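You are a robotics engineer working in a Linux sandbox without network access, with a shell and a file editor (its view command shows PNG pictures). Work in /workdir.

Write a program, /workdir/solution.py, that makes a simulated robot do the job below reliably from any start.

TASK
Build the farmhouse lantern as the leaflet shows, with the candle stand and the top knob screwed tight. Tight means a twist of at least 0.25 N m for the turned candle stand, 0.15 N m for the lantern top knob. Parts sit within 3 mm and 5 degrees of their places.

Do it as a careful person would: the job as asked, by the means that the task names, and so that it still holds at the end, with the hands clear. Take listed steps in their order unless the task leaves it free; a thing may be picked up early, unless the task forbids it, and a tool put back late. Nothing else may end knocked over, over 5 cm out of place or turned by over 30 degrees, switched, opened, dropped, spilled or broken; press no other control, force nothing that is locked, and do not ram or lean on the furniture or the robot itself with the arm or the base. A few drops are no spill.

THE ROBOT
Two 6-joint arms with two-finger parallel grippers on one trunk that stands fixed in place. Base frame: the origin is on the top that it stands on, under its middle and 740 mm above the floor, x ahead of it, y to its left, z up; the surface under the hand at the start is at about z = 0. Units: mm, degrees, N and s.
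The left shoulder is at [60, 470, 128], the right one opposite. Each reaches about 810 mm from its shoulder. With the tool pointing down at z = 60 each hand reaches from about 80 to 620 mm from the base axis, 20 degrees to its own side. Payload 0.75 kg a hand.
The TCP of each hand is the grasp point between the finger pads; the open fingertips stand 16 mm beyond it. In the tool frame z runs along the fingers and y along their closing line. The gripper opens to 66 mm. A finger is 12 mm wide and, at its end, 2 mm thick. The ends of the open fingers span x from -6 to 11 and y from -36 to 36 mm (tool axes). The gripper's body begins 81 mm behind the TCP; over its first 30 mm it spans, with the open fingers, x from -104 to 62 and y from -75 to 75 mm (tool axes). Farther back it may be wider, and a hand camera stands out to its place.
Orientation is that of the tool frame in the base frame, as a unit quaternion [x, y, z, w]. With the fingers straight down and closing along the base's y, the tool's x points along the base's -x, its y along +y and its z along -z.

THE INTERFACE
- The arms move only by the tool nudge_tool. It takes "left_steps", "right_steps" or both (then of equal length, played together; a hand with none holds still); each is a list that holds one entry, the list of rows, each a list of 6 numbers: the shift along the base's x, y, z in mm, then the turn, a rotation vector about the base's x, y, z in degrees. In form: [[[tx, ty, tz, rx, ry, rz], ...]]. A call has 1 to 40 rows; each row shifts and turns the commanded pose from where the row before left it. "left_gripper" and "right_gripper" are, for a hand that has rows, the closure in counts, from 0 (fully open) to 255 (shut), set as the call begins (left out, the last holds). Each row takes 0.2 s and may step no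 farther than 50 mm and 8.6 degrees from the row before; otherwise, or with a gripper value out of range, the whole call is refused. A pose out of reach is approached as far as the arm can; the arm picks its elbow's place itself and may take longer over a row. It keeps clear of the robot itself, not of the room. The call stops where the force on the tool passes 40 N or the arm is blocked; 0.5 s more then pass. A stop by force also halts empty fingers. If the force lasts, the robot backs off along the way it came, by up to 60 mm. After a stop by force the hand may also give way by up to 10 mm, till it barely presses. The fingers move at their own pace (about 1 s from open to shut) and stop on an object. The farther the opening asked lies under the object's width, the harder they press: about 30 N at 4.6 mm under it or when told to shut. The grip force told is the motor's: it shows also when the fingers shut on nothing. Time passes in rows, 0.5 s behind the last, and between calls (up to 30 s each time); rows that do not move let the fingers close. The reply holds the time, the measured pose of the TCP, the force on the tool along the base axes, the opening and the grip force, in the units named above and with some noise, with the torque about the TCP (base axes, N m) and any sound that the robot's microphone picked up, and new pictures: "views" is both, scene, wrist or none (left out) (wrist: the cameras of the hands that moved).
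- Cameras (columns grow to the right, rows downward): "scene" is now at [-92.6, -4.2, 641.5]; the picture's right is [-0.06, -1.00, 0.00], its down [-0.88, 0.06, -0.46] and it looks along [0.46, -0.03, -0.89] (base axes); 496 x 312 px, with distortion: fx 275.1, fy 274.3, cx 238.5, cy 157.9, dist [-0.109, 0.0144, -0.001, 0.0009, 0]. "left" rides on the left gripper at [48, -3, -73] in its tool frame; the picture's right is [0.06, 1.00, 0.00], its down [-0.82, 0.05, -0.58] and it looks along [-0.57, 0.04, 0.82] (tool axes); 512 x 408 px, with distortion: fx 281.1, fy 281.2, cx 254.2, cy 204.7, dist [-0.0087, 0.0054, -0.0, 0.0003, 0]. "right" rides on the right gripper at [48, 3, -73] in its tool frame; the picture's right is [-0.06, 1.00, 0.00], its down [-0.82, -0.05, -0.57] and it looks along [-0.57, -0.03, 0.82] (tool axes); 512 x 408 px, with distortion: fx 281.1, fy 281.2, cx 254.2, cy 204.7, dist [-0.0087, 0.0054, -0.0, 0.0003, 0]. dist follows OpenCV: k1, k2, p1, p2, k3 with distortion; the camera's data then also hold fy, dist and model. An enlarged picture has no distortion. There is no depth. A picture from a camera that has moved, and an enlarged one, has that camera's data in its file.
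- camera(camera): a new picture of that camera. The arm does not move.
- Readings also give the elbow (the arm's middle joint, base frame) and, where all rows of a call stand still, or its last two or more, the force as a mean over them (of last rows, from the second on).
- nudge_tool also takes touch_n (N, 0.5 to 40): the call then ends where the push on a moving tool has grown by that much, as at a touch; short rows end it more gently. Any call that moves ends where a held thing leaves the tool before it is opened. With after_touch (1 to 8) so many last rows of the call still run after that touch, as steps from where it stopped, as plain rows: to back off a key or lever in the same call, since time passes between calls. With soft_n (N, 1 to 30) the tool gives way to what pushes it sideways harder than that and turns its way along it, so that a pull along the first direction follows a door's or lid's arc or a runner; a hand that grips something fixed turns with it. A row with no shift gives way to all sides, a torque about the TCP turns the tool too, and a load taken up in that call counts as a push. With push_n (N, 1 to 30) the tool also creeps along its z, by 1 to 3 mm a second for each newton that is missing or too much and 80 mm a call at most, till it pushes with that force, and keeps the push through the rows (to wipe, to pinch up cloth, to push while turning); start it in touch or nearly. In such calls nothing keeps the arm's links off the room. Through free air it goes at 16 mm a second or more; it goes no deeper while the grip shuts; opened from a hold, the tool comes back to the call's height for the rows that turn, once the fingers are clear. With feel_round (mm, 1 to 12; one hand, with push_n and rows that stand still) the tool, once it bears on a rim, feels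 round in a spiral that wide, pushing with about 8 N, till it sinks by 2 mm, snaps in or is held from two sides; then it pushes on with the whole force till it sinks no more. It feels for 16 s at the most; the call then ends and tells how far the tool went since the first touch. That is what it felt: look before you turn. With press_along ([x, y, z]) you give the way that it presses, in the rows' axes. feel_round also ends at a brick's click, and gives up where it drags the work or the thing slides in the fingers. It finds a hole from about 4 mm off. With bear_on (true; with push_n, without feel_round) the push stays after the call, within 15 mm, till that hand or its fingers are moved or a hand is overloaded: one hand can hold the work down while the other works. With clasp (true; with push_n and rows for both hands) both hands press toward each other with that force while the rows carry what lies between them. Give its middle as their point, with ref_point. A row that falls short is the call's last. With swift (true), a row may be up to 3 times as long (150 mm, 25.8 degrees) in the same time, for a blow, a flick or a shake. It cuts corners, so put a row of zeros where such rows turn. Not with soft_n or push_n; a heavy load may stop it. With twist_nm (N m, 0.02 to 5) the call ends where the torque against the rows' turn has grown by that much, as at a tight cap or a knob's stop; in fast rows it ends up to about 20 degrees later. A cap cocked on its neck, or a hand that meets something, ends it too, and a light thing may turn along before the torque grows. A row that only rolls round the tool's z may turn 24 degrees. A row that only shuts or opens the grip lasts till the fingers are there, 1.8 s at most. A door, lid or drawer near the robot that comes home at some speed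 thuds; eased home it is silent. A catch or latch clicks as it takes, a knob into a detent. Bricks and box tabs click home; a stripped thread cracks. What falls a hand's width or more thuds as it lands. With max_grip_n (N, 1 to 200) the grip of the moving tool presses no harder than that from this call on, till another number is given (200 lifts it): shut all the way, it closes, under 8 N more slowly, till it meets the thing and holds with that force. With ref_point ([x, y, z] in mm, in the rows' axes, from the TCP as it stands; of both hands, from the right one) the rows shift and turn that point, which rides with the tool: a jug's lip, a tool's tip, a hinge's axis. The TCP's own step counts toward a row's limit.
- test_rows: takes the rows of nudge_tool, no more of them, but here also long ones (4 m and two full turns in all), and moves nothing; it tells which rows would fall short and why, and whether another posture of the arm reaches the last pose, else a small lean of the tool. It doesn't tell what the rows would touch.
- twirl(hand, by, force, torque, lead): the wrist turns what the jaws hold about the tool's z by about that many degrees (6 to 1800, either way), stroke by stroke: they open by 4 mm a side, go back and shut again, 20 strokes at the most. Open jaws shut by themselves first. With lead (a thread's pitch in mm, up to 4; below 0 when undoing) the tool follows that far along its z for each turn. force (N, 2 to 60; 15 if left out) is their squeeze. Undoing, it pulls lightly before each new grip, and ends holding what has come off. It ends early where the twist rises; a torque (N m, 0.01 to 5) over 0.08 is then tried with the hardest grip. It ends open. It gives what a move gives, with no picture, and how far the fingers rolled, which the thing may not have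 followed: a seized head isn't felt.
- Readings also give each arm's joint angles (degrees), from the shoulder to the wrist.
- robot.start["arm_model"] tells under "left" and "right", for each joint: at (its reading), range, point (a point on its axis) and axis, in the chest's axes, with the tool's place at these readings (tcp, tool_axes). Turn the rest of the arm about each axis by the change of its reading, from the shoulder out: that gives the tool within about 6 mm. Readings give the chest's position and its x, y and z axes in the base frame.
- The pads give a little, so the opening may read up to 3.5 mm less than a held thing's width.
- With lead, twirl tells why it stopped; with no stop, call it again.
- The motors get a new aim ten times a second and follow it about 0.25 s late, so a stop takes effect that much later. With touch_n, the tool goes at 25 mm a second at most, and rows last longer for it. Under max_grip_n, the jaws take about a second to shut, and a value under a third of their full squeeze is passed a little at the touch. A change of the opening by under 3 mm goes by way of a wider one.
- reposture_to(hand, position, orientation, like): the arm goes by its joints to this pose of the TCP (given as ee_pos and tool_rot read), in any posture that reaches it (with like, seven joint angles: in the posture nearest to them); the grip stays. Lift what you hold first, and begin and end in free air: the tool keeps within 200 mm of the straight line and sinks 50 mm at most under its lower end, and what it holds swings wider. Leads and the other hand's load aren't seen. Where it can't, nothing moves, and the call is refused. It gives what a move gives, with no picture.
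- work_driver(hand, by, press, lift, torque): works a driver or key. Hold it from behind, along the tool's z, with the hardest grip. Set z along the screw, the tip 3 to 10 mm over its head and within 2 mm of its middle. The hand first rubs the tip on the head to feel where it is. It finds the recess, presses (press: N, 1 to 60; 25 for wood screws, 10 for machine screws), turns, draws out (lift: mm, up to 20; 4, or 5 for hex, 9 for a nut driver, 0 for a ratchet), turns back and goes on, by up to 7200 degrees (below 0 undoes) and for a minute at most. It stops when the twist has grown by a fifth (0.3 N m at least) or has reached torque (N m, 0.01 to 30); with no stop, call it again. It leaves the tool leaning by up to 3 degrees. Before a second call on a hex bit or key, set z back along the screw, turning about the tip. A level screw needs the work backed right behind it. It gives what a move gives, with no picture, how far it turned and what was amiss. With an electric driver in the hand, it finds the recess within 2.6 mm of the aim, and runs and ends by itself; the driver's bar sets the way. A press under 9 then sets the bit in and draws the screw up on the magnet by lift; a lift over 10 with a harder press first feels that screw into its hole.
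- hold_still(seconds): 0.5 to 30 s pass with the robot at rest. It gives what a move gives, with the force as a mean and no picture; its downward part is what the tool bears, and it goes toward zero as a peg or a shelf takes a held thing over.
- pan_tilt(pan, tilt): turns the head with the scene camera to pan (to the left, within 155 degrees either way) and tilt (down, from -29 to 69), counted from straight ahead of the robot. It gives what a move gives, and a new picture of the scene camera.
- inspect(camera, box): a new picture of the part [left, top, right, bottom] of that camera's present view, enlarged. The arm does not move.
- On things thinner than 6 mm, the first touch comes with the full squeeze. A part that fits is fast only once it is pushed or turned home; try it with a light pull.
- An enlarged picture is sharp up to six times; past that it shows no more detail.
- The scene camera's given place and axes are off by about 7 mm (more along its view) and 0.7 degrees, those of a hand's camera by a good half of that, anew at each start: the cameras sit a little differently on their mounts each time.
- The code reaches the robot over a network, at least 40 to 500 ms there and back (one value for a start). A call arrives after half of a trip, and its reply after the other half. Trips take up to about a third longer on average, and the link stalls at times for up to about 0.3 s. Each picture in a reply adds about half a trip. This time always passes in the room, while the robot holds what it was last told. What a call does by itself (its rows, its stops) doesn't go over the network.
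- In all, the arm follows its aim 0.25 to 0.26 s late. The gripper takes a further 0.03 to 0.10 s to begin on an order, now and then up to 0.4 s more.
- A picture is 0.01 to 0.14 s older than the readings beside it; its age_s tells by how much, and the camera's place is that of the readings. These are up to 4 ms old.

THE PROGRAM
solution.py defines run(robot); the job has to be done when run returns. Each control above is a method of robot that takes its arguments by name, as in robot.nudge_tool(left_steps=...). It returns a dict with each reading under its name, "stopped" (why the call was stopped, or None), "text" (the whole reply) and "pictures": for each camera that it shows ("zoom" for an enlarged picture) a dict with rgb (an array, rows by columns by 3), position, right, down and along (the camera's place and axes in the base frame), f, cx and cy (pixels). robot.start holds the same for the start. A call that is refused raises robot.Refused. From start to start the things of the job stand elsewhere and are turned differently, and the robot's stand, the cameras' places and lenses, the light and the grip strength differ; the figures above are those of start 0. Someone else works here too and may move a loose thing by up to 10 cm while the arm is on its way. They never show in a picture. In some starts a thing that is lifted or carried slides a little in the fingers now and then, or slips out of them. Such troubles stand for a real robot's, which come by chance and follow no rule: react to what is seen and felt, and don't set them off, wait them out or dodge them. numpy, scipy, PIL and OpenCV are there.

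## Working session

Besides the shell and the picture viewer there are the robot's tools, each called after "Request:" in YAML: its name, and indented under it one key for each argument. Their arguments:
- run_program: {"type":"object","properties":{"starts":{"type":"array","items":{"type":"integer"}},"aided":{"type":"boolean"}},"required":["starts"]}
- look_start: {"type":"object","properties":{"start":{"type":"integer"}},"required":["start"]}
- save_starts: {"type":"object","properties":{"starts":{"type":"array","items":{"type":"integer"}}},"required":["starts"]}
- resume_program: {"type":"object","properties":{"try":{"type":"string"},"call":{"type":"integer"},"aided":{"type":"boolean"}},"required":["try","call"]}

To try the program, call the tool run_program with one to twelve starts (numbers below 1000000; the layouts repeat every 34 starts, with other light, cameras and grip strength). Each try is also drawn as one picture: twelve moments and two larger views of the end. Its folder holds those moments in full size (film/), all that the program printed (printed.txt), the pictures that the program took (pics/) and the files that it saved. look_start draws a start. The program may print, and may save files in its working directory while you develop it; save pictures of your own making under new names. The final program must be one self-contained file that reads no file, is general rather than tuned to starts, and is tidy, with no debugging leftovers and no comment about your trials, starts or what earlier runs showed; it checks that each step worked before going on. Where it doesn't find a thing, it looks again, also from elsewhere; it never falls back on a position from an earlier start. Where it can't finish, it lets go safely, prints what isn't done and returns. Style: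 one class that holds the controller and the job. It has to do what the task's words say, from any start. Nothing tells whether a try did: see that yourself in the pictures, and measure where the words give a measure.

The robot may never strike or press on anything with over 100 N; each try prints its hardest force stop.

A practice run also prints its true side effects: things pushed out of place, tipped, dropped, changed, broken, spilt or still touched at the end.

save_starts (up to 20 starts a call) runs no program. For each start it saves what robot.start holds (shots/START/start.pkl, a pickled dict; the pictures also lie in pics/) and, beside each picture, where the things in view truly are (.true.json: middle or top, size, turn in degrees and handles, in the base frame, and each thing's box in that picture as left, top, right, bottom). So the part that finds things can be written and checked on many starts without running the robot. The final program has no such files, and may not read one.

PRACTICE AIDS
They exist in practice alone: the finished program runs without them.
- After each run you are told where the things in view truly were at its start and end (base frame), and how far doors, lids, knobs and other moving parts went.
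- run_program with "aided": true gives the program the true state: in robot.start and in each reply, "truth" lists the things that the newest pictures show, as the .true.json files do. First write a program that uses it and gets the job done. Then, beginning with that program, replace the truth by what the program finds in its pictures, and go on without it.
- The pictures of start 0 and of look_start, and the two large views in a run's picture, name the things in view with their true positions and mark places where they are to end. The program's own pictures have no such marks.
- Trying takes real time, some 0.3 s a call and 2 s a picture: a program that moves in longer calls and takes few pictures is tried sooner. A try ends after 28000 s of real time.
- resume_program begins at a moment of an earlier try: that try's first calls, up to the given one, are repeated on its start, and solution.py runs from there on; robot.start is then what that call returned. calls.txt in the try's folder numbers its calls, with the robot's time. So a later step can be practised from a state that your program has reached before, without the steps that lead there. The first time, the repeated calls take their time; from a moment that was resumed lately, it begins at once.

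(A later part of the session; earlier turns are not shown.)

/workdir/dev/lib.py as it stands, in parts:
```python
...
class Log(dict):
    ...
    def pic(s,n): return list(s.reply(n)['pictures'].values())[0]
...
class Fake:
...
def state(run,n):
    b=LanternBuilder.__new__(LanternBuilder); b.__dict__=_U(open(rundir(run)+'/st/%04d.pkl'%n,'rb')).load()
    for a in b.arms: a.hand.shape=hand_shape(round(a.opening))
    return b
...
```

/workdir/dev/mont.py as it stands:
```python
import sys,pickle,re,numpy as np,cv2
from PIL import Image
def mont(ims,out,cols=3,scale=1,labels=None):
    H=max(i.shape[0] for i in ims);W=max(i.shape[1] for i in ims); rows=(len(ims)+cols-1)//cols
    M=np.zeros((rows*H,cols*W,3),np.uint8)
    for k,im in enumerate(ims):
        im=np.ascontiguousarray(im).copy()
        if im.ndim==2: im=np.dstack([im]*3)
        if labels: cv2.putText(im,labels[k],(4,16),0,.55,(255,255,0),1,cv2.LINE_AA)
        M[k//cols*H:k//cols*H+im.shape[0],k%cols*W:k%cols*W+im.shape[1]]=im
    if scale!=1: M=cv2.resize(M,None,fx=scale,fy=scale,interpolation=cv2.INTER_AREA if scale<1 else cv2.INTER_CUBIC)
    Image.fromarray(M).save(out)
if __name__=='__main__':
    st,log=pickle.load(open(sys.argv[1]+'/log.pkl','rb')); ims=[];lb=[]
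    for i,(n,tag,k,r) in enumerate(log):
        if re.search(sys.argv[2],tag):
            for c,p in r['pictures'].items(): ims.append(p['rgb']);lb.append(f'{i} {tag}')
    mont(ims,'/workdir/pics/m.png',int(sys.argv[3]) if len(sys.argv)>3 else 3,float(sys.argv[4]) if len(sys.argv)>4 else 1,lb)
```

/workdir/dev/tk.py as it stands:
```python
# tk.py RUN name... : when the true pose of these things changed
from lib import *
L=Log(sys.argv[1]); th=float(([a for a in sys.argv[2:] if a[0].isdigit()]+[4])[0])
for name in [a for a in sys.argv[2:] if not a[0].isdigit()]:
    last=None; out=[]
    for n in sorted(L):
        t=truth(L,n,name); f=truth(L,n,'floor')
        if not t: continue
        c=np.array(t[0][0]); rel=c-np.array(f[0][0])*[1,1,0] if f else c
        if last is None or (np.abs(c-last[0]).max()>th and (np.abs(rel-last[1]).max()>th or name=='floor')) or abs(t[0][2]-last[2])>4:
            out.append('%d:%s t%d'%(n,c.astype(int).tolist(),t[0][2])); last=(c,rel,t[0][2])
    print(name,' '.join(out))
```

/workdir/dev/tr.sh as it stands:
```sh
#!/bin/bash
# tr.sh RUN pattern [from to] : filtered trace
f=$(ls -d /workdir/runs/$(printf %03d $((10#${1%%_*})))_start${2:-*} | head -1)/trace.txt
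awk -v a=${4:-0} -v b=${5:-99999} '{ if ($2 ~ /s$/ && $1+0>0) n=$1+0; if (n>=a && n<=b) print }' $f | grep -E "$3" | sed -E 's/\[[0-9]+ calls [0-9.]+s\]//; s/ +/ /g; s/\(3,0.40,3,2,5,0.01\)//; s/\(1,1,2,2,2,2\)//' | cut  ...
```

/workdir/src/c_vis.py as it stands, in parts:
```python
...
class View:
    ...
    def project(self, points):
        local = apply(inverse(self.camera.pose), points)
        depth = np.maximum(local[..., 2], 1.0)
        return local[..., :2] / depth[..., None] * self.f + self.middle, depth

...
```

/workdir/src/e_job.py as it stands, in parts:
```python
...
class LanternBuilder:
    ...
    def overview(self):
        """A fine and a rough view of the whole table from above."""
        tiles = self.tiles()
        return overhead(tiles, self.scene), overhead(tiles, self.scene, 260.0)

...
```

Request:
run_program:
  starts: [7,8,10,13,14,15,16,38,45,36]
  aided: true

```text
start 7: the program ran to its end; ended at 1747 s after 948 calls; force stops 0; side effects: none; picture: runs/028_start7/film.png
truly, at the start (base frame, mm): lantern floor middle [368.0, 125.0, 22.0], turned -10.0 degrees; small glass dish middle [458.0, -170.0, 12.0], turned 0.0 degrees; flameless votive middle [571.0, -281.0, 29.0], turned -41.0 degrees; glass chimney middle [175.0, -291.0, 31.0], turned -120.0 degrees; lantern rib middle [370.0, 466.0, 13.0], turned -90.0 degrees; lantern rib middle [378.0, 419.0, 13.0], turned -90.0 degrees; lantern rib middle [370.0, 372.0, 13.0], turned -90.0 degrees; lantern rib middle [378.0, 325.0, 13.0], turned -90.0 degrees; lantern crown block middle [350.0, -155.0, 38.0], turned -90.0 degrees; tin lantern roof middle [238.0, -58.0, 9.0], turned -112.0 degrees; boxwood ring middle [195.0, 142.0, 7.0], turned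 -38.0 degrees; large spacer bead middle [405.0, -22.0, 10.0], turned -73.0 degrees; turned candle stand middle [446.0, -327.0, 31.0], turned -46.0 degrees; lantern top knob middle [427.0, 594.0, 20.0], turned 89.0 degrees; lantern parts tray middle [370.0, -235.0, 7.0], turned -90.0 degrees; lantern rib tray middle [370.0, 395.0, 7.0], turned -90.0 degrees
truly, at the end (base frame, mm): lantern floor middle [344.0, 134.0, 22.0], turned -139.0 degrees; small glass dish middle [344.0, 135.0, 37.0], turned -48.0 degrees; flameless votive middle [345.0, 134.0, 101.0], turned -30.0 degrees; glass chimney middle [345.0, 135.0, 111.0], turned -99.0 degrees; lantern rib middle [374.0, 100.0, 106.0], turned -49.0 degrees; lantern rib middle [314.0, 169.0, 106.0], turned 131.0 degrees; lantern rib middle [379.0, 164.0, 106.0], turned 40.0 degrees; lantern rib middle [309.0, 104.0, 106.0], turned -139.0 degrees; lantern crown block middle [344.0, 134.0, 227.0], turned -140.0 degrees; tin lantern roof middle [344.0, 134.0, 222.0], turned -41.0 degrees; boxwood ring middle [343.0, 134.0, 223.0], turned -51.0 degrees; large spacer bead middle [344.0, 134.0, 241.0], turned 177.0 degrees; turned candle stand middle [344.0, 134.0, 60.0], turned -112.0 degrees; lantern top knob middle [344.0, 134.0, 271.0], turned -52.0 degrees; lantern rib tray middle [370.0, 395.0, 7.0], turned -90.0 degrees
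undone []

start 8: the program ran to its end; ended at 2058 s after 956 calls; force stops 0; side effects: none; picture: runs/028_start8/film.png
truly, at the start (base frame, mm): lantern floor middle [404.0, 39.0, 22.0], turned -17.0 degrees; small glass dish middle [369.0, -201.0, 12.0], turned 1.0 degrees; flameless votive middle [158.0, -205.0, 33.0], turned -143.0 degrees; glass chimney middle [554.0, -336.0, 31.0], turned 51.0 degrees; lantern rib middle [313.0, 390.0, 13.0], turned -87.0 degrees; lantern rib middle [324.0, 344.0, 13.0], turned -87.0 degrees; lantern rib middle [318.0, 297.0, 13.0], turned -87.0 degrees; lantern rib middle [328.0, 250.0, 13.0], turned -87.0 degrees; lantern crown block middle [182.0, 47.0, 34.0], turned -4.0 degrees; tin lantern roof middle [331.0, -477.0, 9.0], turned -127.0 degrees; boxwood ring middle [177.0, -359.0, 11.0], turned -160.0 degrees; large spacer bead middle [113.0, 7.0, 10.0], turned -101.0 degrees; turned candle stand middle [279.0, -245.0, 31.0], turned 92.0 degrees; lantern top knob middle [203.0, 530.0, 20.0], turned 96.0 degrees; lantern parts tray middle [282.0, -267.0, 7.0], turned -89.0 degrees; lantern leaflet middle [638.0, 28.0, 133.0], turned -90.0 degrees
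truly, at the end (base frame, mm): lantern floor middle [367.0, 54.0, 22.0], turned -160.0 degrees; small glass dish middle [367.0, 53.0, 37.0], turned -67.0 degrees; flameless votive middle [367.0, 53.0, 101.0], turned 128.0 degrees; glass chimney middle [367.0, 53.0, 111.0], turned -70.0 degrees; lantern rib middle [383.0, 11.0, 106.0], turned -71.0 degrees; lantern rib middle [352.0, 97.0, 106.0], turned 110.0 degrees; lantern rib middle [324.0, 38.0, 106.0], turned -161.0 degrees; lantern rib middle [411.0, 69.0, 106.0], turned 20.0 degrees; lantern crown block middle [367.0, 54.0, 227.0], turned -69.0 degrees; tin lantern roof middle [368.0, 54.0, 222.0], turned -148.0 degrees; boxwood ring middle [368.0, 54.0, 223.0], turned -131.0 degrees; large spacer bead middle [367.0, 54.0, 241.0], turned -50.0 degrees; turned candle stand middle [367.0, 54.0, 60.0], turned -125.0 degrees; lantern top knob middle [367.0, 54.0, 271.0], turned -148.0 degrees; lantern rib tray middle [317.0, 319.0, 7.0], turned -87.0 degrees; lantern parts tray middle [282.0, -267.0, 7.0], turned -89.0 degrees
undone []

start 10: the program ran to its end; ended at 1973 s after 820 calls; force stops 0; side effects: none; picture: runs/028_start10/film.png
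truly, at the start (base frame, mm): lantern floor middle [334.0, 93.0, 22.0], turned -66.0 degrees; small glass dish middle [458.0, -170.0, 12.0], turned 0.0 degrees; flameless votive middle [96.0, -14.0, 29.0], turned -15.0 degrees; glass chimney middle [88.0, -120.0, 31.0], turned 162.0 degrees; lantern rib middle [370.0, 466.0, 13.0], turned -90.0 degrees; lantern rib middle [378.0, 419.0, 13.0], turned -90.0 degrees; lantern rib middle [370.0, 372.0, 13.0], turned -90.0 degrees; lantern rib middle [378.0, 325.0, 13.0], turned -90.0 degrees; lantern crown block middle [307.0, -157.0, 38.0], turned -27.0 degrees; tin lantern roof middle [387.0, -289.0, 13.0], turned -7.0 degrees; boxwood ring middle [50.0, -224.0, 7.0], turned -145.0 degrees; large spacer bead middle [616.0, -152.0, 10.0], turned 103.0 degrees; turned candle stand middle [492.0, -325.0, 31.0], turned -9.0 degrees; lantern top knob middle [108.0, 262.0, 20.0], turned 19.0 degrees; lantern parts tray middle [370.0, -235.0, 7.0], turned -90.0 degrees; lantern leaflet middle [642.0, 103.0, 133.0], turned -91.0 degrees
truly, at the end (base frame, mm): lantern floor middle [303.0, 97.0, 22.0], turned -154.0 degrees; small glass dish middle [304.0, 97.0, 37.0], turned -2.0 degrees; flameless votive middle [303.0, 96.0, 101.0], turned -60.0 degrees; glass chimney middle [303.0, 97.0, 111.0], turned 99.0 degrees; lantern rib middle [323.0, 56.0, 106.0], turned -64.0 degrees; lantern rib middle [283.0, 138.0, 106.0], turned 116.0 degrees; lantern rib middle [345.0, 117.0, 106.0], turned 26.0 degrees; lantern rib middle [262.0, 77.0, 106.0], turned -155.0 degrees; lantern crown block middle [303.0, 97.0, 227.0], turned -154.0 degrees; tin lantern roof middle [304.0, 97.0, 222.0], turned 107.0 degrees; boxwood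 ring middle [303.0, 97.0, 223.0], turned 176.0 degrees; large spacer bead middle [304.0, 97.0, 241.0], turned 106.0 degrees; turned candle stand middle [303.0, 97.0, 60.0], turned -52.0 degrees; lantern top knob middle [303.0, 97.0, 271.0], turned 35.0 degrees; lantern rib tray middle [370.0, 395.0, 7.0], turned -90.0 degrees
undone []

start 13: the program ran to its end; ended at 1906 s after 980 calls; force stops 0; side effects: none; picture: runs/028_start13/film.png
truly, at the start (base frame, mm): lantern floor middle [389.0, 54.0, 22.0], turned 22.0 degrees; small glass dish middle [458.0, -170.0, 12.0], turned 0.0 degrees; flameless votive middle [353.0, -224.0, 33.0], turned -66.0 degrees; glass chimney middle [247.0, -157.0, 35.0], turned 13.0 degrees; lantern rib middle [370.0, 466.0, 13.0], turned -90.0 degrees; lantern rib middle [378.0, 419.0, 13.0], turned -90.0 degrees; lantern rib middle [370.0, 372.0, 13.0], turned -90.0 degrees; lantern rib middle [378.0, 325.0, 13.0], turned -90.0 degrees; lantern crown block middle [350.0, -155.0, 38.0], turned -90.0 degrees; tin lantern roof middle [621.0, -190.0, 9.0], turned -86.0 degrees; boxwood ring middle [151.0, 45.0, 7.0], turned 114.0 degrees; large spacer bead middle [184.0, -175.0, 10.0], turned 133.0 degrees; turned candle stand middle [467.0, -319.0, 31.0], turned 127.0 degrees; lantern top knob middle [164.0, 346.0, 20.0], turned 89.0 degrees; lantern parts tray middle [370.0, -235.0, 7.0], turned -90.0 degrees; lantern leaflet middle [640.0, 96.0, 133.0], turned -90.0 degrees
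truly, at the end (base frame, mm): lantern floor middle [357.0, 79.0, 22.0], turned -164.0 degrees; small glass dish middle [357.0, 79.0, 37.0], turned -115.0 degrees; flameless votive middle [357.0, 79.0, 101.0], turned -160.0 degrees; glass chimney middle [356.0, 79.0, 111.0], turned -101.0 degrees; lantern rib middle [370.0, 35.0, 106.0], turned -74.0 degrees; lantern rib middle [313.0, 66.0, 106.0], turned -164.0 degrees; lantern rib middle [344.0, 123.0, 106.0], turned 106.0 degrees; lantern rib middle [401.0, 93.0, 106.0], turned 16.0 degrees; lantern crown block middle [357.0, 79.0, 227.0], turned -72.0 degrees; tin lantern roof middle [357.0, 79.0, 222.0], turned -99.0 degrees; boxwood ring middle [357.0, 79.0, 223.0], turned -124.0 degrees; large spacer bead middle [357.0, 79.0, 241.0], turned -168.0 degrees; turned candle stand middle [357.0, 79.0, 60.0], turned -45.0 degrees; lantern top knob middle [357.0, 79.0, 271.0], turned 140.0 degrees; lantern rib tray middle [370.0, 395.0, 7.0], turned -90.0 degrees
undone []

start 14: the program ran to its end; ended at 1926 s after 899 calls; force stops 0; side effects: none; picture: runs/028_start14/film.png
truly, at the start (base frame, mm): lantern floor middle [344.0, 146.0, 22.0], turned 89.0 degrees; small glass dish middle [436.0, -192.0, 12.0], turned -73.0 degrees; flameless votive middle [268.0, -413.0, 29.0], turned -173.0 degrees; glass chimney middle [109.0, -123.0, 31.0], turned -84.0 degrees; lantern rib middle [356.0, 465.0, 13.0], turned -90.0 degrees; lantern rib middle [363.0, 418.0, 13.0], turned -90.0 degrees; lantern rib middle [355.0, 371.0, 13.0], turned -90.0 degrees; lantern rib middle [363.0, 324.0, 13.0], turned -90.0 degrees; lantern crown block middle [327.0, -21.0, 34.0], turned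 40.0 degrees; tin lantern roof middle [372.0, -432.0, 9.0], turned 16.0 degrees; boxwood ring middle [177.0, -2.0, 7.0], turned -58.0 degrees; large spacer bead middle [336.0, -261.0, 14.0], turned 40.0 degrees; turned candle stand middle [437.0, -9.0, 27.0], turned 62.0 degrees; lantern top knob middle [315.0, 609.0, 20.0], turned 142.0 degrees; lantern parts tray middle [370.0, -235.0, 7.0], turned -90.0 degrees; lantern rib tray middle [355.0, 394.0, 7.0], turned -90.0 degrees
truly, at the end (base frame, mm): lantern floor middle [323.0, 142.0, 22.0], turned -60.0 degrees; small glass dish middle [323.0, 142.0, 37.0], turned -58.0 degrees; flameless votive middle [323.0, 141.0, 101.0], turned 52.0 degrees; glass chimney middle [322.0, 143.0, 111.0], turned 147.0 degrees; lantern rib middle [346.0, 102.0, 106.0], turned -60.0 degrees; lantern rib middle [299.0, 181.0, 106.0], turned 121.0 degrees; lantern rib middle [283.0, 118.0, 106.0], turned -150.0 degrees; lantern rib middle [362.0, 165.0, 106.0], turned 30.0 degrees; lantern crown block middle [323.0, 142.0, 227.0], turned 121.0 degrees; tin lantern roof middle [322.0, 141.0, 222.0], turned 60.0 degrees; boxwood ring middle [322.0, 142.0, 223.0], turned 62.0 degrees; large spacer bead middle [322.0, 142.0, 241.0], turned -70.0 degrees; turned candle stand middle [323.0, 142.0, 60.0], turned -53.0 degrees; lantern top knob middle [323.0, 142.0, 271.0], turned -49.0 degrees; lantern rib tray middle [357.0, 405.0, 7.0], turned -91.0 degrees
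undone []

start 15: the program ran to its end; ended at 1623 s after 946 calls; force stops 0; side effects: none; picture: runs/028_start15/film.png
truly, at the start (base frame, mm): lantern floor middle [372.0, -6.0, 22.0], turned -89.0 degrees; small glass dish middle [434.0, -298.0, 12.0], turned 176.0 degrees; flameless votive middle [474.0, -141.0, 29.0], turned -179.0 degrees; glass chimney middle [221.0, -58.0, 31.0], turned -3.0 degrees; lantern rib middle [370.0, 366.0, 13.0], turned -90.0 degrees; lantern rib middle [378.0, 319.0, 13.0], turned -90.0 degrees; lantern rib middle [370.0, 272.0, 13.0], turned -90.0 degrees; lantern rib middle [378.0, 225.0, 13.0], turned -90.0 degrees; lantern crown block middle [87.0, -146.0, 34.0], turned 35.0 degrees; tin lantern roof middle [260.0, -425.0, 13.0], turned -65.0 degrees; boxwood ring middle [451.0, -419.0, 11.0], turned -174.0 degrees; large spacer bead middle [294.0, -168.0, 10.0], turned -74.0 degrees; turned candle stand middle [587.0, -323.0, 27.0], turned 27.0 degrees; lantern top knob middle [158.0, 328.0, 20.0], turned 87.0 degrees; lantern parts tray middle [370.0, -335.0, 7.0], turned -90.0 degrees; lantern rib tray middle [370.0, 295.0, 7.0], turned -90.0 degrees
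truly, at the end (base frame, mm): lantern floor middle [339.0, 22.0, 22.0], turned 87.0 degrees; small glass dish middle [338.0, 22.0, 37.0], turned 23.0 degrees; flameless votive middle [339.0, 22.0, 101.0], turned 67.0 degrees; glass chimney middle [338.0, 23.0, 111.0], turned -127.0 degrees; lantern rib middle [336.0, -24.0, 106.0], turned -93.0 degrees; lantern rib middle [341.0, 68.0, 106.0], turned 86.0 degrees; lantern rib middle [293.0, 25.0, 106.0], turned 177.0 degrees; lantern rib middle [385.0, 20.0, 106.0], turned -3.0 degrees; lantern crown block middle [339.0, 22.0, 227.0], turned 87.0 degrees; tin lantern roof middle [338.0, 21.0, 222.0], turned 89.0 degrees; boxwood ring middle [451.0, -419.0, 11.0], turned -174.0 degrees; large spacer bead middle [294.0, -168.0, 10.0], turned -74.0 degrees; turned candle stand middle [339.0, 22.0, 60.0], turned -148.0 degrees; lantern top knob middle [158.0, 328.0, 20.0], turned 87.0 degrees; lantern parts tray middle [370.0, -335.0, 7.0], turned -90.0 degrees; lantern rib tray middle [370.0, 294.0, 7.0], turned -90.0 degrees
Giving up: the ring is not where it was. Not done: ring, bead, knob.
undone ['ring', 'bead', 'knob']

start 16: the program ran to its end; ended at 2228 s after 1013 calls; force stops 0; side effects: none; picture: runs/028_start16/film.png
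truly, at the start (base frame, mm): lantern floor middle [233.0, 89.0, 22.0], turned 3.0 degrees; small glass dish middle [408.0, -220.0, 12.0], turned 0.0 degrees; flameless votive middle [244.0, -330.0, 33.0], turned -175.0 degrees; glass chimney middle [415.0, 90.0, 31.0], turned 137.0 degrees; lantern rib middle [320.0, 415.0, 13.0], turned -89.0 degrees; lantern rib middle [329.0, 368.0, 13.0], turned -89.0 degrees; lantern rib middle [321.0, 321.0, 13.0], turned -89.0 degrees; lantern rib middle [329.0, 274.0, 13.0], turned -89.0 degrees; lantern crown block middle [210.0, -70.0, 34.0], turned -157.0 degrees; tin lantern roof middle [85.0, -209.0, 9.0], turned 102.0 degrees; boxwood ring middle [375.0, -123.0, 7.0], turned 140.0 degrees; large spacer bead middle [555.0, -251.0, 10.0], turned 177.0 degrees; turned candle stand middle [270.0, -208.0, 31.0], turned -8.0 degrees; lantern top knob middle [72.0, 218.0, 20.0], turned -95.0 degrees; lantern rib tray middle [321.0, 344.0, 7.0], turned -89.0 degrees; lantern parts tray middle [320.0, -285.0, 7.0], turned -90.0 degrees
truly, at the end (base frame, mm): lantern floor middle [279.0, 76.0, 22.0], turned -168.0 degrees; small glass dish middle [279.0, 75.0, 37.0], turned -83.0 degrees; flameless votive middle [279.0, 76.0, 101.0], turned 107.0 degrees; glass chimney middle [279.0, 76.0, 111.0], turned -31.0 degrees; lantern rib middle [289.0, 31.0, 106.0], turned -78.0 degrees; lantern rib middle [234.0, 66.0, 106.0], turned -168.0 degrees; lantern rib middle [324.0, 86.0, 106.0], turned 12.0 degrees; lantern rib middle [269.0, 121.0, 106.0], turned 102.0 degrees; lantern crown block middle [279.0, 76.0, 227.0], turned -78.0 degrees; tin lantern roof middle [279.0, 75.0, 222.0], turned 71.0 degrees; boxwood ring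 middle [279.0, 74.0, 223.0], turned 118.0 degrees; large spacer bead middle [279.0, 75.0, 241.0], turned -84.0 degrees; turned candle stand middle [279.0, 76.0, 60.0], turned 144.0 degrees; lantern top knob middle [279.0, 76.0, 271.0], turned -97.0 degrees; lantern rib tray middle [321.0, 344.0, 7.0], turned -89.0 degrees; lantern parts tray middle [320.0, -286.0, 7.0], turned -90.0 degrees
undone []

start 38: the program ran to its end; ended at 1605 s after 839 calls; force stops 0; side effects: none; picture: runs/028_start38/film.png
truly, at the start (base frame, mm): lantern floor middle [303.0, 66.0, 22.0], turned -142.0 degrees; small glass dish middle [458.0, -170.0, 12.0], turned 0.0 degrees; flameless votive middle [170.0, -362.0, 29.0], turned -15.0 degrees; glass chimney middle [107.0, -168.0, 31.0], turned 105.0 degrees; lantern rib middle [360.0, 431.0, 13.0], turned -90.0 degrees; lantern rib middle [369.0, 384.0, 13.0], turned -90.0 degrees; lantern rib middle [361.0, 337.0, 13.0], turned -90.0 degrees; lantern rib middle [369.0, 290.0, 13.0], turned -90.0 degrees; lantern crown block middle [350.0, -155.0, 38.0], turned -90.0 degrees; tin lantern roof middle [309.0, -266.0, 13.0], turned -147.0 degrees; boxwood ring middle [357.0, -401.0, 7.0], turned 168.0 degrees; large spacer bead middle [646.0, -240.0, 10.0], turned -123.0 degrees; turned candle stand middle [446.0, -296.0, 31.0], turned -15.0 degrees; lantern top knob middle [373.0, 535.0, 20.0], turned -114.0 degrees; lantern parts tray middle [370.0, -235.0, 7.0], turned -90.0 degrees; lantern leaflet middle [643.0, 60.0, 133.0], turned -89.0 degrees
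truly, at the end (base frame, mm): lantern floor middle [279.0, 91.0, 22.0], turned 110.0 degrees; small glass dish middle [280.0, 91.0, 37.0], turned -41.0 degrees; flameless votive middle [279.0, 90.0, 101.0], turned 124.0 degrees; glass chimney middle [278.0, 90.0, 111.0], turned 35.0 degrees; lantern rib middle [295.0, 48.0, 106.0], turned -70.0 degrees; lantern rib middle [263.0, 134.0, 106.0], turned 110.0 degrees; lantern rib middle [322.0, 107.0, 106.0], turned 20.0 degrees; lantern rib middle [236.0, 76.0, 106.0], turned -160.0 degrees; lantern crown block middle [279.0, 91.0, 227.0], turned -70.0 degrees; tin lantern roof middle [279.0, 92.0, 222.0], turned 151.0 degrees; boxwood ring middle [278.0, 91.0, 223.0], turned 170.0 degrees; large spacer bead middle [279.0, 92.0, 241.0], turned -108.0 degrees; turned candle stand middle [279.0, 91.0, 60.0], turned -113.0 degrees; lantern top knob middle [279.0, 91.0, 271.0], turned 125.0 degrees; lantern rib tray middle [361.0, 360.0, 7.0], turned -90.0 degrees
undone []

start 45: the program ran to its end; ended at 2167 s after 1110 calls; force stops 0; side effects: none; picture: runs/028_start45/film.png
truly, at the start (base frame, mm): lantern floor middle [379.0, 90.0, 22.0], turned -69.0 degrees; small glass dish middle [458.0, -170.0, 12.0], turned 0.0 degrees; flameless votive middle [437.0, -73.0, 29.0], turned 140.0 degrees; glass chimney middle [260.0, -439.0, 31.0], turned 64.0 degrees; lantern rib middle [364.0, 478.0, 13.0], turned -90.0 degrees; lantern rib middle [372.0, 431.0, 13.0], turned -90.0 degrees; lantern rib middle [364.0, 384.0, 13.0], turned -90.0 degrees; lantern rib middle [372.0, 337.0, 13.0], turned -90.0 degrees; lantern crown block middle [343.0, -212.0, 38.0], turned 63.0 degrees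; tin lantern roof middle [89.0, -249.0, 9.0], turned -67.0 degrees; boxwood ring middle [148.0, 20.0, 7.0], turned -37.0 degrees; large spacer bead middle [253.0, -117.0, 14.0], turned 85.0 degrees; turned candle stand middle [293.0, -304.0, 31.0], turned -24.0 degrees; lantern top knob middle [165.0, 333.0, 20.0], turned -99.0 degrees; lantern parts tray middle [370.0, -235.0, 7.0], turned -90.0 degrees; lantern leaflet middle [640.0, 132.0, 133.0], turned -90.0 degrees
truly, at the end (base frame, mm): lantern floor middle [338.0, 98.0, 22.0], turned -37.0 degrees; small glass dish middle [338.0, 98.0, 37.0], turned 113.0 degrees; flameless votive middle [338.0, 97.0, 101.0], turned -107.0 degrees; glass chimney middle [339.0, 97.0, 111.0], turned 108.0 degrees; lantern rib middle [301.0, 125.0, 106.0], turned 143.0 degrees; lantern rib middle [366.0, 134.0, 106.0], turned 53.0 degrees; lantern rib middle [310.0, 61.0, 106.0], turned -128.0 degrees; lantern rib middle [375.0, 70.0, 106.0], turned -38.0 degrees; lantern crown block middle [338.0, 98.0, 227.0], turned 143.0 degrees; tin lantern roof middle [338.0, 98.0, 222.0], turned -88.0 degrees; boxwood ring middle [340.0, 99.0, 223.0], turned -27.0 degrees; large spacer bead middle [338.0, 98.0, 241.0], turned -160.0 degrees; turned candle stand middle [338.0, 98.0, 60.0], turned 30.0 degrees; lantern top knob middle [338.0, 98.0, 271.0], turned 72.0 degrees; lantern rib tray middle [364.0, 407.0, 7.0], turned -90.0 degrees
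undone []

start 36: the program ran to its end; ended at 2063 s after 1037 calls; force stops 0; side effects: none; picture: runs/028_start36/film.png
truly, at the start (base frame, mm): lantern floor middle [287.0, 127.0, 22.0], turned -173.0 degrees; small glass dish middle [474.0, -249.0, 12.0], turned 167.0 degrees; flameless votive middle [388.0, -75.0, 29.0], turned 10.0 degrees; glass chimney middle [370.0, -240.0, 35.0], turned 0.0 degrees; lantern rib middle [370.0, 466.0, 13.0], turned -90.0 degrees; lantern rib middle [378.0, 419.0, 13.0], turned -90.0 degrees; lantern rib middle [370.0, 372.0, 13.0], turned -90.0 degrees; lantern rib middle [378.0, 325.0, 13.0], turned -90.0 degrees; lantern crown block middle [350.0, -155.0, 38.0], turned -90.0 degrees; tin lantern roof middle [278.0, -263.0, 13.0], turned -111.0 degrees; boxwood ring middle [310.0, -433.0, 7.0], turned -35.0 degrees; large spacer bead middle [560.0, -351.0, 10.0], turned -10.0 degrees; turned candle stand middle [196.0, -35.0, 27.0], turned -118.0 degrees; lantern top knob middle [164.0, 268.0, 20.0], turned 18.0 degrees; lantern parts tray middle [370.0, -235.0, 7.0], turned -90.0 degrees; lantern rib tray middle [370.0, 395.0, 7.0], turned -90.0 degrees
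truly, at the end (base frame, mm): lantern floor middle [283.0, 125.0, 22.0], turned 38.0 degrees; small glass dish middle [283.0, 124.0, 37.0], turned 55.0 degrees; flameless votive middle [282.0, 124.0, 101.0], turned -53.0 degrees; glass chimney middle [282.0, 124.0, 111.0], turned -149.0 degrees; lantern rib middle [311.0, 89.0, 106.0], turned -52.0 degrees; lantern rib middle [255.0, 161.0, 106.0], turned 128.0 degrees; lantern rib middle [246.0, 97.0, 106.0], turned -142.0 degrees; lantern rib middle [319.0, 153.0, 106.0], turned 38.0 degrees; lantern crown block middle [283.0, 125.0, 227.0], turned -142.0 degrees; tin lantern roof middle [283.0, 125.0, 222.0], turned -173.0 degrees; boxwood ring middle [282.0, 126.0, 223.0], turned -36.0 degrees; large spacer bead middle [283.0, 125.0, 241.0], turned -43.0 degrees; turned candle stand middle [283.0, 125.0, 60.0], turned 64.0 degrees; lantern top knob middle [283.0, 125.0, 271.0], turned 5.0 degrees; lantern rib tray middle [370.0, 396.0, 7.0], turned -90.0 degrees
undone []
```

```bash
cd /workdir; sort -k2 -n -r /tmp/mem.txt | head -2; for s in 7 8 10 13 14 15 16 38 45 36; do echo "== $s"; grep -E 'work_on.*MISHAP|END|!!|TEST|recover.*MISHAP' runs/028_start$s/trace.txt | grep -v 'twist' | sed -E 's/ +/ /g' | cut -c1-150; done
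```

```text
08:48:10 2641 1345 5.17
08:48:40 2291 1695 6.42
== 7
 219 483s !! nudge_tool stopped in row 36 (left hand): the torque grew by the amount asked
 231 511s !! nudge_tool stopped in row 9 (left hand): the torque grew by the amount asked
 926 1710s !! nudge_tool stopped in row 7 (left hand): the torque grew by the amount asked
 936 1728s !! nudge_tool stopped in row 5 (left hand): the torque grew by the amount asked
 948 1746s END real 2111s cpu 327s rss 273 MB
== 8
 199 476s !! nudge_tool stopped in row 13 (left hand): the torque grew by the amount asked
 211 502s !! nudge_tool stopped in row 9 (left hand): the torque grew by the amount asked
 580 1252s !! nudge_tool stopped in row 10 (right hand): the force on the tool changed by as much as was asked; the commanded pose now lies on the row
 931 2010s !! nudge_tool stopped in row 16 (left hand): the torque grew by the amount asked
 942 2035s !! nudge_tool stopped in row 6 (left hand): the torque grew by the amount asked
 956 2055s END real 2261s cpu 323s rss 278 MB
== 10
 190 512s !! nudge_tool stopped in row 29 (left hand): the torque grew by the amount asked
 201 540s !! nudge_tool stopped in row 5 (left hand): the torque grew by the amount asked
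 799 1925s !! nudge_tool stopped in row 23 (left hand): the torque grew by the amount asked
 810 1953s !! nudge_tool stopped in row 7 (left hand): the torque grew by the amount asked
 820 1972s END real 2060s cpu 248s rss 277 MB
== 13
 177 389s !! nudge_tool stopped in row 36 (left hand): the torque grew by the amount asked
 190 414s !! nudge_tool stopped in row 5 (left hand): the torque grew by the amount asked
 242 496s TEST votive glimpse 0.30 True
 310 596s !! nudge_tool stopped in row 6 (left hand): the force on the tool changed by as much as was asked; the commanded pose now lies on the row's 
 329 632s !! nudge_tool stopped in row 9 (left hand): the held thing left the tool
 329 632s work_on rib MISHAP the rib slipped out of the fingers 
 516 1040s TEST chimney glimpse 0.17 True
 522 1051s TEST rib glimpse 0.22 True
 528 1061s TEST rib glimpse 0.34 True
 534 1072s TEST rib glimpse 0.30 True
 540 1084s TEST rib glimpse 0.31 True
 637 1229s TEST roof glimpse 0.34 True
 688 1310s TEST ring glimpse 0.10 True
 730 1372s TEST bead glimpse 0.13 True
 960 1870s !! nudge_tool stopped in row 15 (left hand): the torque grew by the amount asked
 970 1892s !! nudge_tool stopped in row 7 (left hand): the torque grew by the amount asked
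 980 1906s END real 2263s cpu 345s rss 305 MB
== 14
 199 489s !! nudge_tool stopped in row 32 (left hand): the torque grew by the amount asked
 208 511s !! nudge_tool stopped in row 6 (left hand): the torque grew by the amount asked
 258 599s TEST votive glimpse 0.30 True
 496 1087s TEST chimney glimpse 0.18 True
 502 1098s TEST rib glimpse 0.18 True
 508 1110s TEST rib glimpse 0.25 True
 514 1120s TEST rib glimpse 0.31 True
 520 1132s TEST rib glimpse 0.29 True
 643 1355s TEST roof glimpse 0.34 True
 689 1437s TEST ring glimpse 0.10 True
 750 1559s TEST bead glimpse 0.10 True
 877 1881s !! nudge_tool stopped in row 35 (left hand): the torque grew by the amount asked
 887 1905s !! nudge_tool stopped in row 5 (left hand): the torque grew by the amount asked
 899 1925s END real 2098s cpu 323s rss 277 MB
== 15
 67 176s work_on dish MISHAP the dish is not where it was 
 229 495s !! nudge_tool stopped in row 38 (left hand): the torque grew by the amount asked
 239 519s !! nudge_tool stopped in row 6 (left hand): the torque grew by the amount asked
 613 1175s work_on ring MISHAP the ring is not where it was 
 637 1200s work_on ring MISHAP the ring is not where it was 
 663 1226s work_on ring MISHAP the ring is not where it was 
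 692 1261s work_on ring MISHAP the ring is not where it was 
 722 1303s work_on ring MISHAP the ring is not where it was 
 752 1345s work_on ring MISHAP the ring is not where it was 
 786 1393s work_on ring MISHAP the ring is not where it was 
 816 1435s work_on ring MISHAP the ring is not where it was 
 849 1478s work_on ring MISHAP the fingers did not get hold of the ring 
 882 1531s work_on ring MISHAP the ring is not where it was 
 912 1577s work_on ring MISHAP the ring is not where it was 
 945 1618s work_on ring MISHAP the ring is not where it was 
 946 1623s END real 1854s cpu 322s rss 339 MB
== 16
 182 463s !! nudge_tool stopped in row 34 (left hand): the torque grew by the amount asked
 193 490s !! nudge_tool stopped in row 6 (left hand): the torque grew by the amount asked
 249 592s TEST votive glimpse 0.33 True
 252 599s work_on chimney MISHAP the chimney is not where it was 
 318 719s !! nudge_tool stopped in row 9 (left hand): the held thing left the tool
 318 719s work_on rib MISHAP the rib slipped out of the fingers 
 530 1223s TEST chimney glimpse 0.19 True
 536 1236s TEST rib glimpse 0.33 True
 542 1249s TEST rib glimpse 0.07 True
 548 1262s TEST rib glimpse 0.27 True
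 554 1276s TEST rib glimpse 0.32 True
 643 1442s TEST roof glimpse 0.37 True
 721 1574s TEST ring glimpse 0.10 True
 769 1659s TEST bead glimpse 0.14 True
 985 2173s !! nudge_tool stopped in row 24 (left hand): the torque grew by the amount asked
 999 2204s !! nudge_tool stopped in row 5 (left hand): the torque grew by the amount asked
1013 2224s END real 2434s cpu 395s rss 310 MB
== 38
 202 425s !! nudge_tool stopped in row 31 (left hand): the torque grew by the amount asked
 215 450s !! nudge_tool stopped in row 5 (left hand): the torque grew by the amount asked
 817 1568s !! nudge_tool stopped in row 7 (left hand): the torque grew by the amount asked
 827 1587s !! nudge_tool stopped in row 5 (left hand): the torque grew by the amount asked
 839 1605s END real 1924s cpu 261s rss 272 MB
== 45
 190 437s !! nudge_tool stopped in row 32 (left hand): the torque grew by the amount asked
 202 462s !! nudge_tool stopped in row 5 (left hand): the torque grew by the amount asked
 563 1090s work_on rib MISHAP the rib does not go in 
 780 1482s work_on bead MISHAP the fingers did not get hold of the bead 
 814 1538s work_on bead MISHAP the fingers did not get hold of the bead 
1087 2126s !! nudge_tool stopped in row 6 (left hand): the torque grew by the amount asked
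1098 2147s !! nudge_tool stopped in row 7 (left hand): the torque grew by the amount asked
1110 2166s END real 2466s cpu 390s rss 332 MB
== 36
 184 449s !! nudge_tool stopped in row 36 (left hand): the torque grew by the amount asked
 196 475s !! nudge_tool stopped in row 5 (left hand): the torque grew by the amount asked
 484 1033s !! nudge_tool stopped in row 9 (left hand): the held thing left the tool
 484 1033s work_on rib MISHAP the rib slipped out of the fingers 
 686 1369s work_on ring MISHAP the ring has turned too far in the fingers 
1009 2017s !! nudge_tool stopped in row 14 (left hand): the torque grew by the amount asked
1021 2039s !! nudge_tool stopped in row 6 (left hand): the torque grew by the amount asked
1037 2060s END real 2323s cpu 374s rss 317 MB
```

```bash
cd /workdir; W=330 dev/tr.sh 28 15 'survey|scout' 0 100; W=220 dev/tr.sh 28 15 'ring|scout|resurvey' 600 860 | grep -v observe | cut -c1-220 | head -70; cd dev; python3 tk.py 028_15 ring dish
```

```text
 14 6s survey 0 58 -> rib[384. 221. 12.]/90 rib[375. 268. 12.]/90 rib[383. 315. 12.]/90 rib[374. 362. 12.]/90 stan[ 597. -324. 27.]/0 roof[ 269. -431. 13.]/0 bloc[ 93. -151. 10.]/0 voti[ 481. -142. 29.]/0 dish[ 443. -301. 12.]/0 chim[226. -61. 31.]/0 knob[159. 326. 20.]/0 bead[ 300. -170. 10.]/0 MISSING ['ring']
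 60 161s scout -> rib[384. 221. 12.]/90 rib[375. 268. 12.]/90 rib[383. 315. 12.]/90 rib[374. 362. 12.]/90 stan[ 597. -324. 27.]/0 roof[ 269. -431. 13.]/0 bloc[ 93. -151. 10.]/0 voti[ 481. -142. 29.]/0 dish[ 443. -301. 12.]/0 chim[226. -61. 31.]/0 knob[159. 326. 20.]/0 bead[ 300. -170. 10.]/0 ring[ 682. -560. 7.]/0 MISSING []
 81 181s resurvey -> rib[384. 221. 12.]/90 rib[375. 268. 12.]/90 rib[383. 315. 12.]/90 rib[374. 362. 12.]/90 stan[ 597. -324. 27.]/0 roof[ 269. -431. 13.]/0 bloc[ 93. -151. 10.]/0 voti[ 481. -142. 29.]/0 chim[226. -61. 31.]/0 knob[159. 326. 20.]/0 bead[ 300. -170. 10.]/0 dish[ 379. -276. 12.]/0 MISSING ['ring']
 83 192s scout -> rib[384. 221. 12.]/90 rib[375. 268. 12.]/90 rib[383. 315. 12.]/90 rib[374. 362. 12.]/90 stan[ 597. -324. 27.]/0 roof[ 269. -431. 13.]/0 bloc[ 93. -151. 10.]/0 voti[ 481. -142. 29.]/0 chim[226. -61. 31.]/0 knob[159. 326. 20.]/0 bead[ 300. -170. 10.]/0 dish[ 379. -276. 12.]/0 ring[ 680. -559. 7.]/0 MISSING []
 610 1162s best_carry ring (ring) -> (0.78,right,[-3.8 -3.8 19.1],ring) 
 613 1175s lose ring -> 
 613 1175s sight_part right ring 20 MISHAP the ring is not where it was r:rin 0.54/111
 613 1175s pick right ring [-3.8 -3.8 19.1] MISHAP the ring is not where it was 
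 613 1175s work_on ring MISHAP the ring is not where it was 
 616 1181s search_seats ring -> 
 628 1181s search . ring -> (0.10,ring) [ 460.5 -423.1 10.6] lean 0 | [451.0, -419.0, 11.0] y-174.0 t0
 628 1181s resurvey -> knob[159. 326. 20.]/0 bead[ 300. -170. 10.]/0 MISSING ['ring']
 630 1189s search . ring -> (0.11,ring) [387.2 144.1 6.6] lean 0 | [451.0, -419.0, 11.0] y-174.0 t0
 632 1193s search . ring -> (0.13,ring) [709.8 555.6 6.6] lean 0 | [451.0, -419.0, 11.0] y-174.0 t0
 632 1193s scout -> knob[159. 326. 20.]/0 bead[ 300. -170. 10.]/0 ring[710. 556. 7.]/0 MISSING []
 635 1193s best_carry ring (ring) -> (0.62,left,[-3.8 -3.8 19.1],ring) 
 637 1200s lose ring -> 
 637 1200s sight_part left ring 20 MISHAP the ring is not where it was l:rin 0.50/125
 637 1200s pick left ring [-3.8 -3.8 19.1] MISHAP the ring is not where it was 
 637 1200s work_on ring MISHAP the ring is not where it was 
 642 1205s search_seats ring -> 
 654 1205s search . ring -> (0.10,ring) [ 460.5 -423.1 10.6] lean 0 | [451.0, -419.0, 11.0] y-174.0 t0
 654 1205s resurvey -> knob[159. 326. 20.]/0 bead[ 300. -170. 10.]/0 MISSING ['ring']
 656 1215s search . ring -> (0.11,ring) [386.2 144.5 6.6] lean 0 | [451.0, -419.0, 11.0] y-174.0 t0
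 658 1219s search . ring -> (0.13,ring) [252.3 536.8 6.6] lean 0 | [451.0, -419.0, 11.0] y-174.0 t0
 658 1219s scout -> knob[159. 326. 20.]/0 bead[ 300. -170. 10.]/0 ring[252. 537. 7.]/0 MISSING []
 661 1219s best_carry ring (ring) -> (2.52,left,[-1.9 3.2 19.9],ring) 
 663 1226s lose ring -> 
 663 1226s sight_part left ring 20 MISHAP the ring is not where it was l:rin 0.42/119
 663 1226s pick left ring [-1.9 3.2 19.9] MISHAP the ring is not where it was 
 663 1226s work_on ring MISHAP the ring is not where it was 
 668 1232s search_seats ring -> 
 680 1232s search . ring -> (0.09,ring) [ 460.5 -423.1 10.6] lean 0 | [451.0, -419.0, 11.0] y-174.0 t0
 680 1232s resurvey -> knob[159. 326. 20.]/0 bead[ 300. -170. 10.]/0 MISSING ['ring']
 682 1242s search . ring -> (0.09,ring) [ 337.7 -209.7 10.6] lean 0 | [451.0, -419.0, 11.0] y-174.0 t0
 684 1246s search . ring -> (0.11,ring) [291.5 452.9 6.6] lean 0 | [451.0, -419.0, 11.0] y-174.0 t0
 686 1250s search . ring -> (0.26,ring) [ 240.6 -213.4 10.6] lean 0 | [451.0, -419.0, 11.0] y-174.0 t0
 686 1250s scout -> knob[159. 326. 20.]/0 bead[ 300. -170. 10.]/0 ring[ 241. -213. 11.]/0 MISSING []
 689 1250s best_carry ring (ring) -> (4.09,right,[-3.6 -1. 19.9],ring) 
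 692 1261s lose ring -> 
 692 1261s sight_part right ring 20 MISHAP the ring is not where it was r:rin 0.48/126
 692 1261s pick right ring [-3.6 -1. 19.9] MISHAP the ring is not where it was 
 692 1261s work_on ring MISHAP the ring is not where it was 
 697 1268s search_seats ring -> 
 709 1268s search . ring -> (0.09,ring) [ 460.5 -423.1 10.6] lean 0 | [451.0, -419.0, 11.0] y-174.0 t0
 709 1268s resurvey -> knob[159. 326. 20.]/0 bead[ 300. -170. 10.]/0 MISSING ['ring']
 711 1277s search . ring -> (0.09,ring) [ 343.1 -184.5 6.6] lean 0 | [451.0, -419.0, 11.0] y-174.0 t0
 713 1280s search . ring -> (0.10,ring) [291.4 450.5 6.6] lean 0 | [451.0, -419.0, 11.0] y-174.0 t0
 715 1284s search . ring -> (0.10,ring) [338.9 130.4 6.6] lean 0 | [451.0, -419.0, 11.0] y-174.0 t0
 718 1294s search . ring -> (0.20,ring) [473.3 494.8 6.6] lean 0 | [451.0, -419.0, 11.0] y-174.0 t0
 718 1294s scout -> knob[159. 326. 20.]/0 bead[ 300. -170. 10.]/0 ring[473. 495. 7.]/0 MISSING []
 719 1294s best_carry ring (ring) -> (1.16,left,[-2.6 2.6 19.9],ring) 
 722 1303s lose ring -> 
 722 1303s sight_part left ring 20 MISHAP the ring is not where it was l:rin 0.50/126
 722 1303s pick left ring [-2.6 2.6 19.9] MISHAP the ring is not where it was 
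 722 1303s work_on ring MISHAP the ring is not where it was 
 727 1308s search_seats ring -> 
 739 1308s search . ring -> (0.10,ring) [ 460.5 -423.1 10.6] lean 0 | [451.0, -419.0, 11.0] y-174.0 t0
 739 1308s resurvey -> knob[159. 326. 20.]/0 bead[ 300. -170. 10.]/0 MISSING ['ring']
 741 1318s search . ring -> (0.11,ring) [385.4 144.3 6.6] lean 0 | [451.0, -419.0, 11.0] y-174.0 t0
 743 1322s search . ring -> (0.11,ring) [664.4 547.5 6.6] lean 0 | [451.0, -419.0, 11.0] y-174.0 t0
 745 1326s search . ring -> (0.09,ring) [ 245.6 -219.5 10.6] lean 0 | [451.0, -419.0, 11.0] y-174.0 t0
 748 1334s search . ring -> (0.18,ring) [404.4 487.9 6.6] lean 0 | [451.0, -419.0, 11.0] y-174.0 t0
 748 1334s scout -> knob[159. 326. 20.]/0 bead[ 300. -170. 10.]/0 ring[404. 488. 7.]/0 MISSING []
 749 1334s best_carry ring (ring) -> (1.74,left,[-1. -3.6 19.9],ring) 
 752 1345s lose ring -> 
 752 1345s sight_part left ring 20 MISHAP the ring is not where it was l:rin 0.51/130
 752 1345s pick left ring [-1. -3.6 19.9] MISHAP the ring is not where it was 
 752 1345s work_on ring MISHAP the ring is not where it was 
 757 1352s search_seats ring -> 
 769 1352s search . ring -> (0.10,ring) [ 460.5 -423.1 10.6] lean 0 | [451.0, -419.0, 11.0] y-174.0 t0
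 769 1352s resurvey -> knob[159. 326. 20.]/0 bead[ 300. -170. 10.]/0 MISSING ['ring']
 771 1361s search . ring -> (0.11,ring) [385.8 144.2 6.6] lean 0 | [451.0, -419.0, 11.0] y-174.0 t0
 773 1365s search . ring -> (0.11,ring) [400.9 455. 6.6] lean 0 | [451.0, -419.0, 11.0] y-174.0 t0
ring 0:[451, -419, 11] t0
dish 0:[434, -298, 12] t0 66:[370, -273, 12] t0 92:[371, -273, 82] t0 95:[374, -8, 69] t1 102:[372, -5, 50] t2 108:[372, -6, 41] t2
```

```bash
cd /workdir/dev; cat ov.py; sed -n 60,110p lib.py; ls; cat > /tmp/q3.py <<'E'
import sys; sys.path.insert(0,'/workdir/dev')
from lib import *
L=Log('028_15')
ims=[]
p=L[1]['pictures'] if isinstance(L[1],dict) else None
print(type(L[1]))
E
python3 /tmp/q3.py
```

```text
from lib import *
run=rundir(sys.argv[1]); raw='raw' in sys.argv or 'enh' in sys.argv; ns=[int(a) for a in sys.argv[2:] if a.isdigit()]; sc=([float(a) for a in sys.argv[2:] if '.' in a]+[1])[0]
L=Log(sys.argv[1]); ns=[n for n in ns if L[n][2]["pictures"]]; os.path.exists("/workdir/pics/m.png") and os.remove("/workdir/pics/m.png")
ims=[cv2.imread(f'{run}/ov/{n:04d}.jpg')[...,::-1] if not raw and os.path.exists(f'{run}/ov/{n:04d}.jpg') else L.pic(n)['rgb'] for n in ns]
if 'enh' in sys.argv: ims=[np.clip((i-np.percentile(i,25)*.7)*255/(np.percentile(i,93)-np.percentile(i,25)*.7),0,255).astype(np.uint8) for i in ims]
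mont(ims,'/workdir/pics/m.png',min(len(ims),3) if len(ims)!=4 else 2,sc,[str(n) for n in ns])
class Log(dict):
    def __init__(s,run):
        s.dir=rundir(run); f=open(s.dir+'/log.pkl','rb')
        while 1:
            try: n,name,k,r=pickle.load(f)
            except EOFError: break
            s[n]=(name,k,r)
    def reply(s,n):
        r=dict(s[n][2]); r['pictures']={c:{**p,'rgb':cv2.imdecode(p['rgb'],1)} for c,p in r['pictures'].items()}; return r
    def pic(s,n): return list(s.reply(n)['pictures'].values())[0]
class _U(pickle.Unpickler):
    def persistent_load(s,p): return globals()[p[1]] if p[0]=='c' else SHAPES.get(p[1])
def restore(run,n,k='ck'):
    b=LanternBuilder.__new__(LanternBuilder); b.__dict__=_U(open(rundir(run)+'/%s_%04d.pkl'%(k,n),'rb')).load()
    for a in b.arms: a.hand.shape=hand_shape(round(a.opening)); a.__dict__.setdefault('forearm',Node('forearm',frame([0,0,2000]),SHAPES['forearm'])); a.__dict__.setdefault('source',None)
    return b

class Fake:
    "gives the logged replies from call n on"
    def __init__(s,L,n): s.L,s.n=L,n-1
    def __getattr__(s,name):
        def f(**k):
            s.n+=1; assert s.L[s.n][0]==name,(s.n,name); return s.L.reply(s.n)
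        return f
def truth(L,n,name): return [(o['centre'],o['yaw'],o['tilt']) for o in L[n][2].get('truth',[]) if name in o['name'] and 'tray' not in o['name']]
def state(run,n):
    b=LanternBuilder.__new__(LanternBuilder); b.__dict__=_U(open(rundir(run)+'/st/%04d.pkl'%n,'rb')).load()
    for a in b.arms: a.hand.shape=hand_shape(round(a.opening))
    return b
Fake.Refused=type('Refused',(Exception,),{})
def events(run,pat):
    "(call number at the end, words) of trace lines"
    import re
    return [(int(l.split()[0]),l.split()[2:]) for l in open(rundir(run)+'/trace.txt') if re.match(r'\s*\d+\s+\d+s ',l) and re.search(pat,l)]
__pycache__
a.txt
b.txt
base.py
c1.py
c2.py
c3.py
c4.py
c5.py
cal.pkl
d1.py
d2.py
d3.py
d4.py
ed.py
g1.py
g2.py
g3.py
g4.py
g5.py
g6.py
g7.py
harness.py
kin.py
lib.py
mont.py
ob.py
ov.py
p1.py
p2.py
p3.py
plot.py
replay.py
replay2.py
s1.py
s2.py
s3.py
s4.py
s5.py
s6.py
s7.py
s8.py
s9.py
sh1.py
sl.py
sl2.py
sl3.py
sl4.py
sl5.py
sl6.py
t1.py
t10.py
t11.py
t12.py
t13.py
t14.py
t15.py
t16.py
t17.py
t18.py
t19.py
t2.py
t20.py
t21.py
t22.py
t23.py
t3.py
t4.py
t5.py
t6.py
t7.py
t8.py
t9.py
tk.py
toy.py
tr.sh
tt.sh
two.py
x1.py
x2.py
x3.py
x4.py
x5.py
x6.py
x7.py
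x8.py
<class 'tuple'>
```

```bash
cd /workdir/dev; cat > /tmp/q3.py <<'E'
import sys; sys.path.insert(0,'/workdir/dev')
from lib import *
L=Log('028_15')
b=state('028_15',616)
b.robot=Fake(L,617)
v=b.overview()[0]
px=v.project(np.array([460,-423,10.]))[0].astype(int)
crop=v.rgb[px[1]-70:px[1]+70,px[0]-90:px[0]+90]
ims=[cv2.resize(crop,None,fx=3,fy=3,interpolation=cv2.INTER_CUBIC)]
for n in (630,632,686,718,613):
    ims.append(L.pic(n)['rgb'])
mont(ims,'/workdir/pics/m.png',3,1.0,['scene','630','632','686','718','613'])
E
python3 /tmp/q3.py
```

```text
(no output)
```

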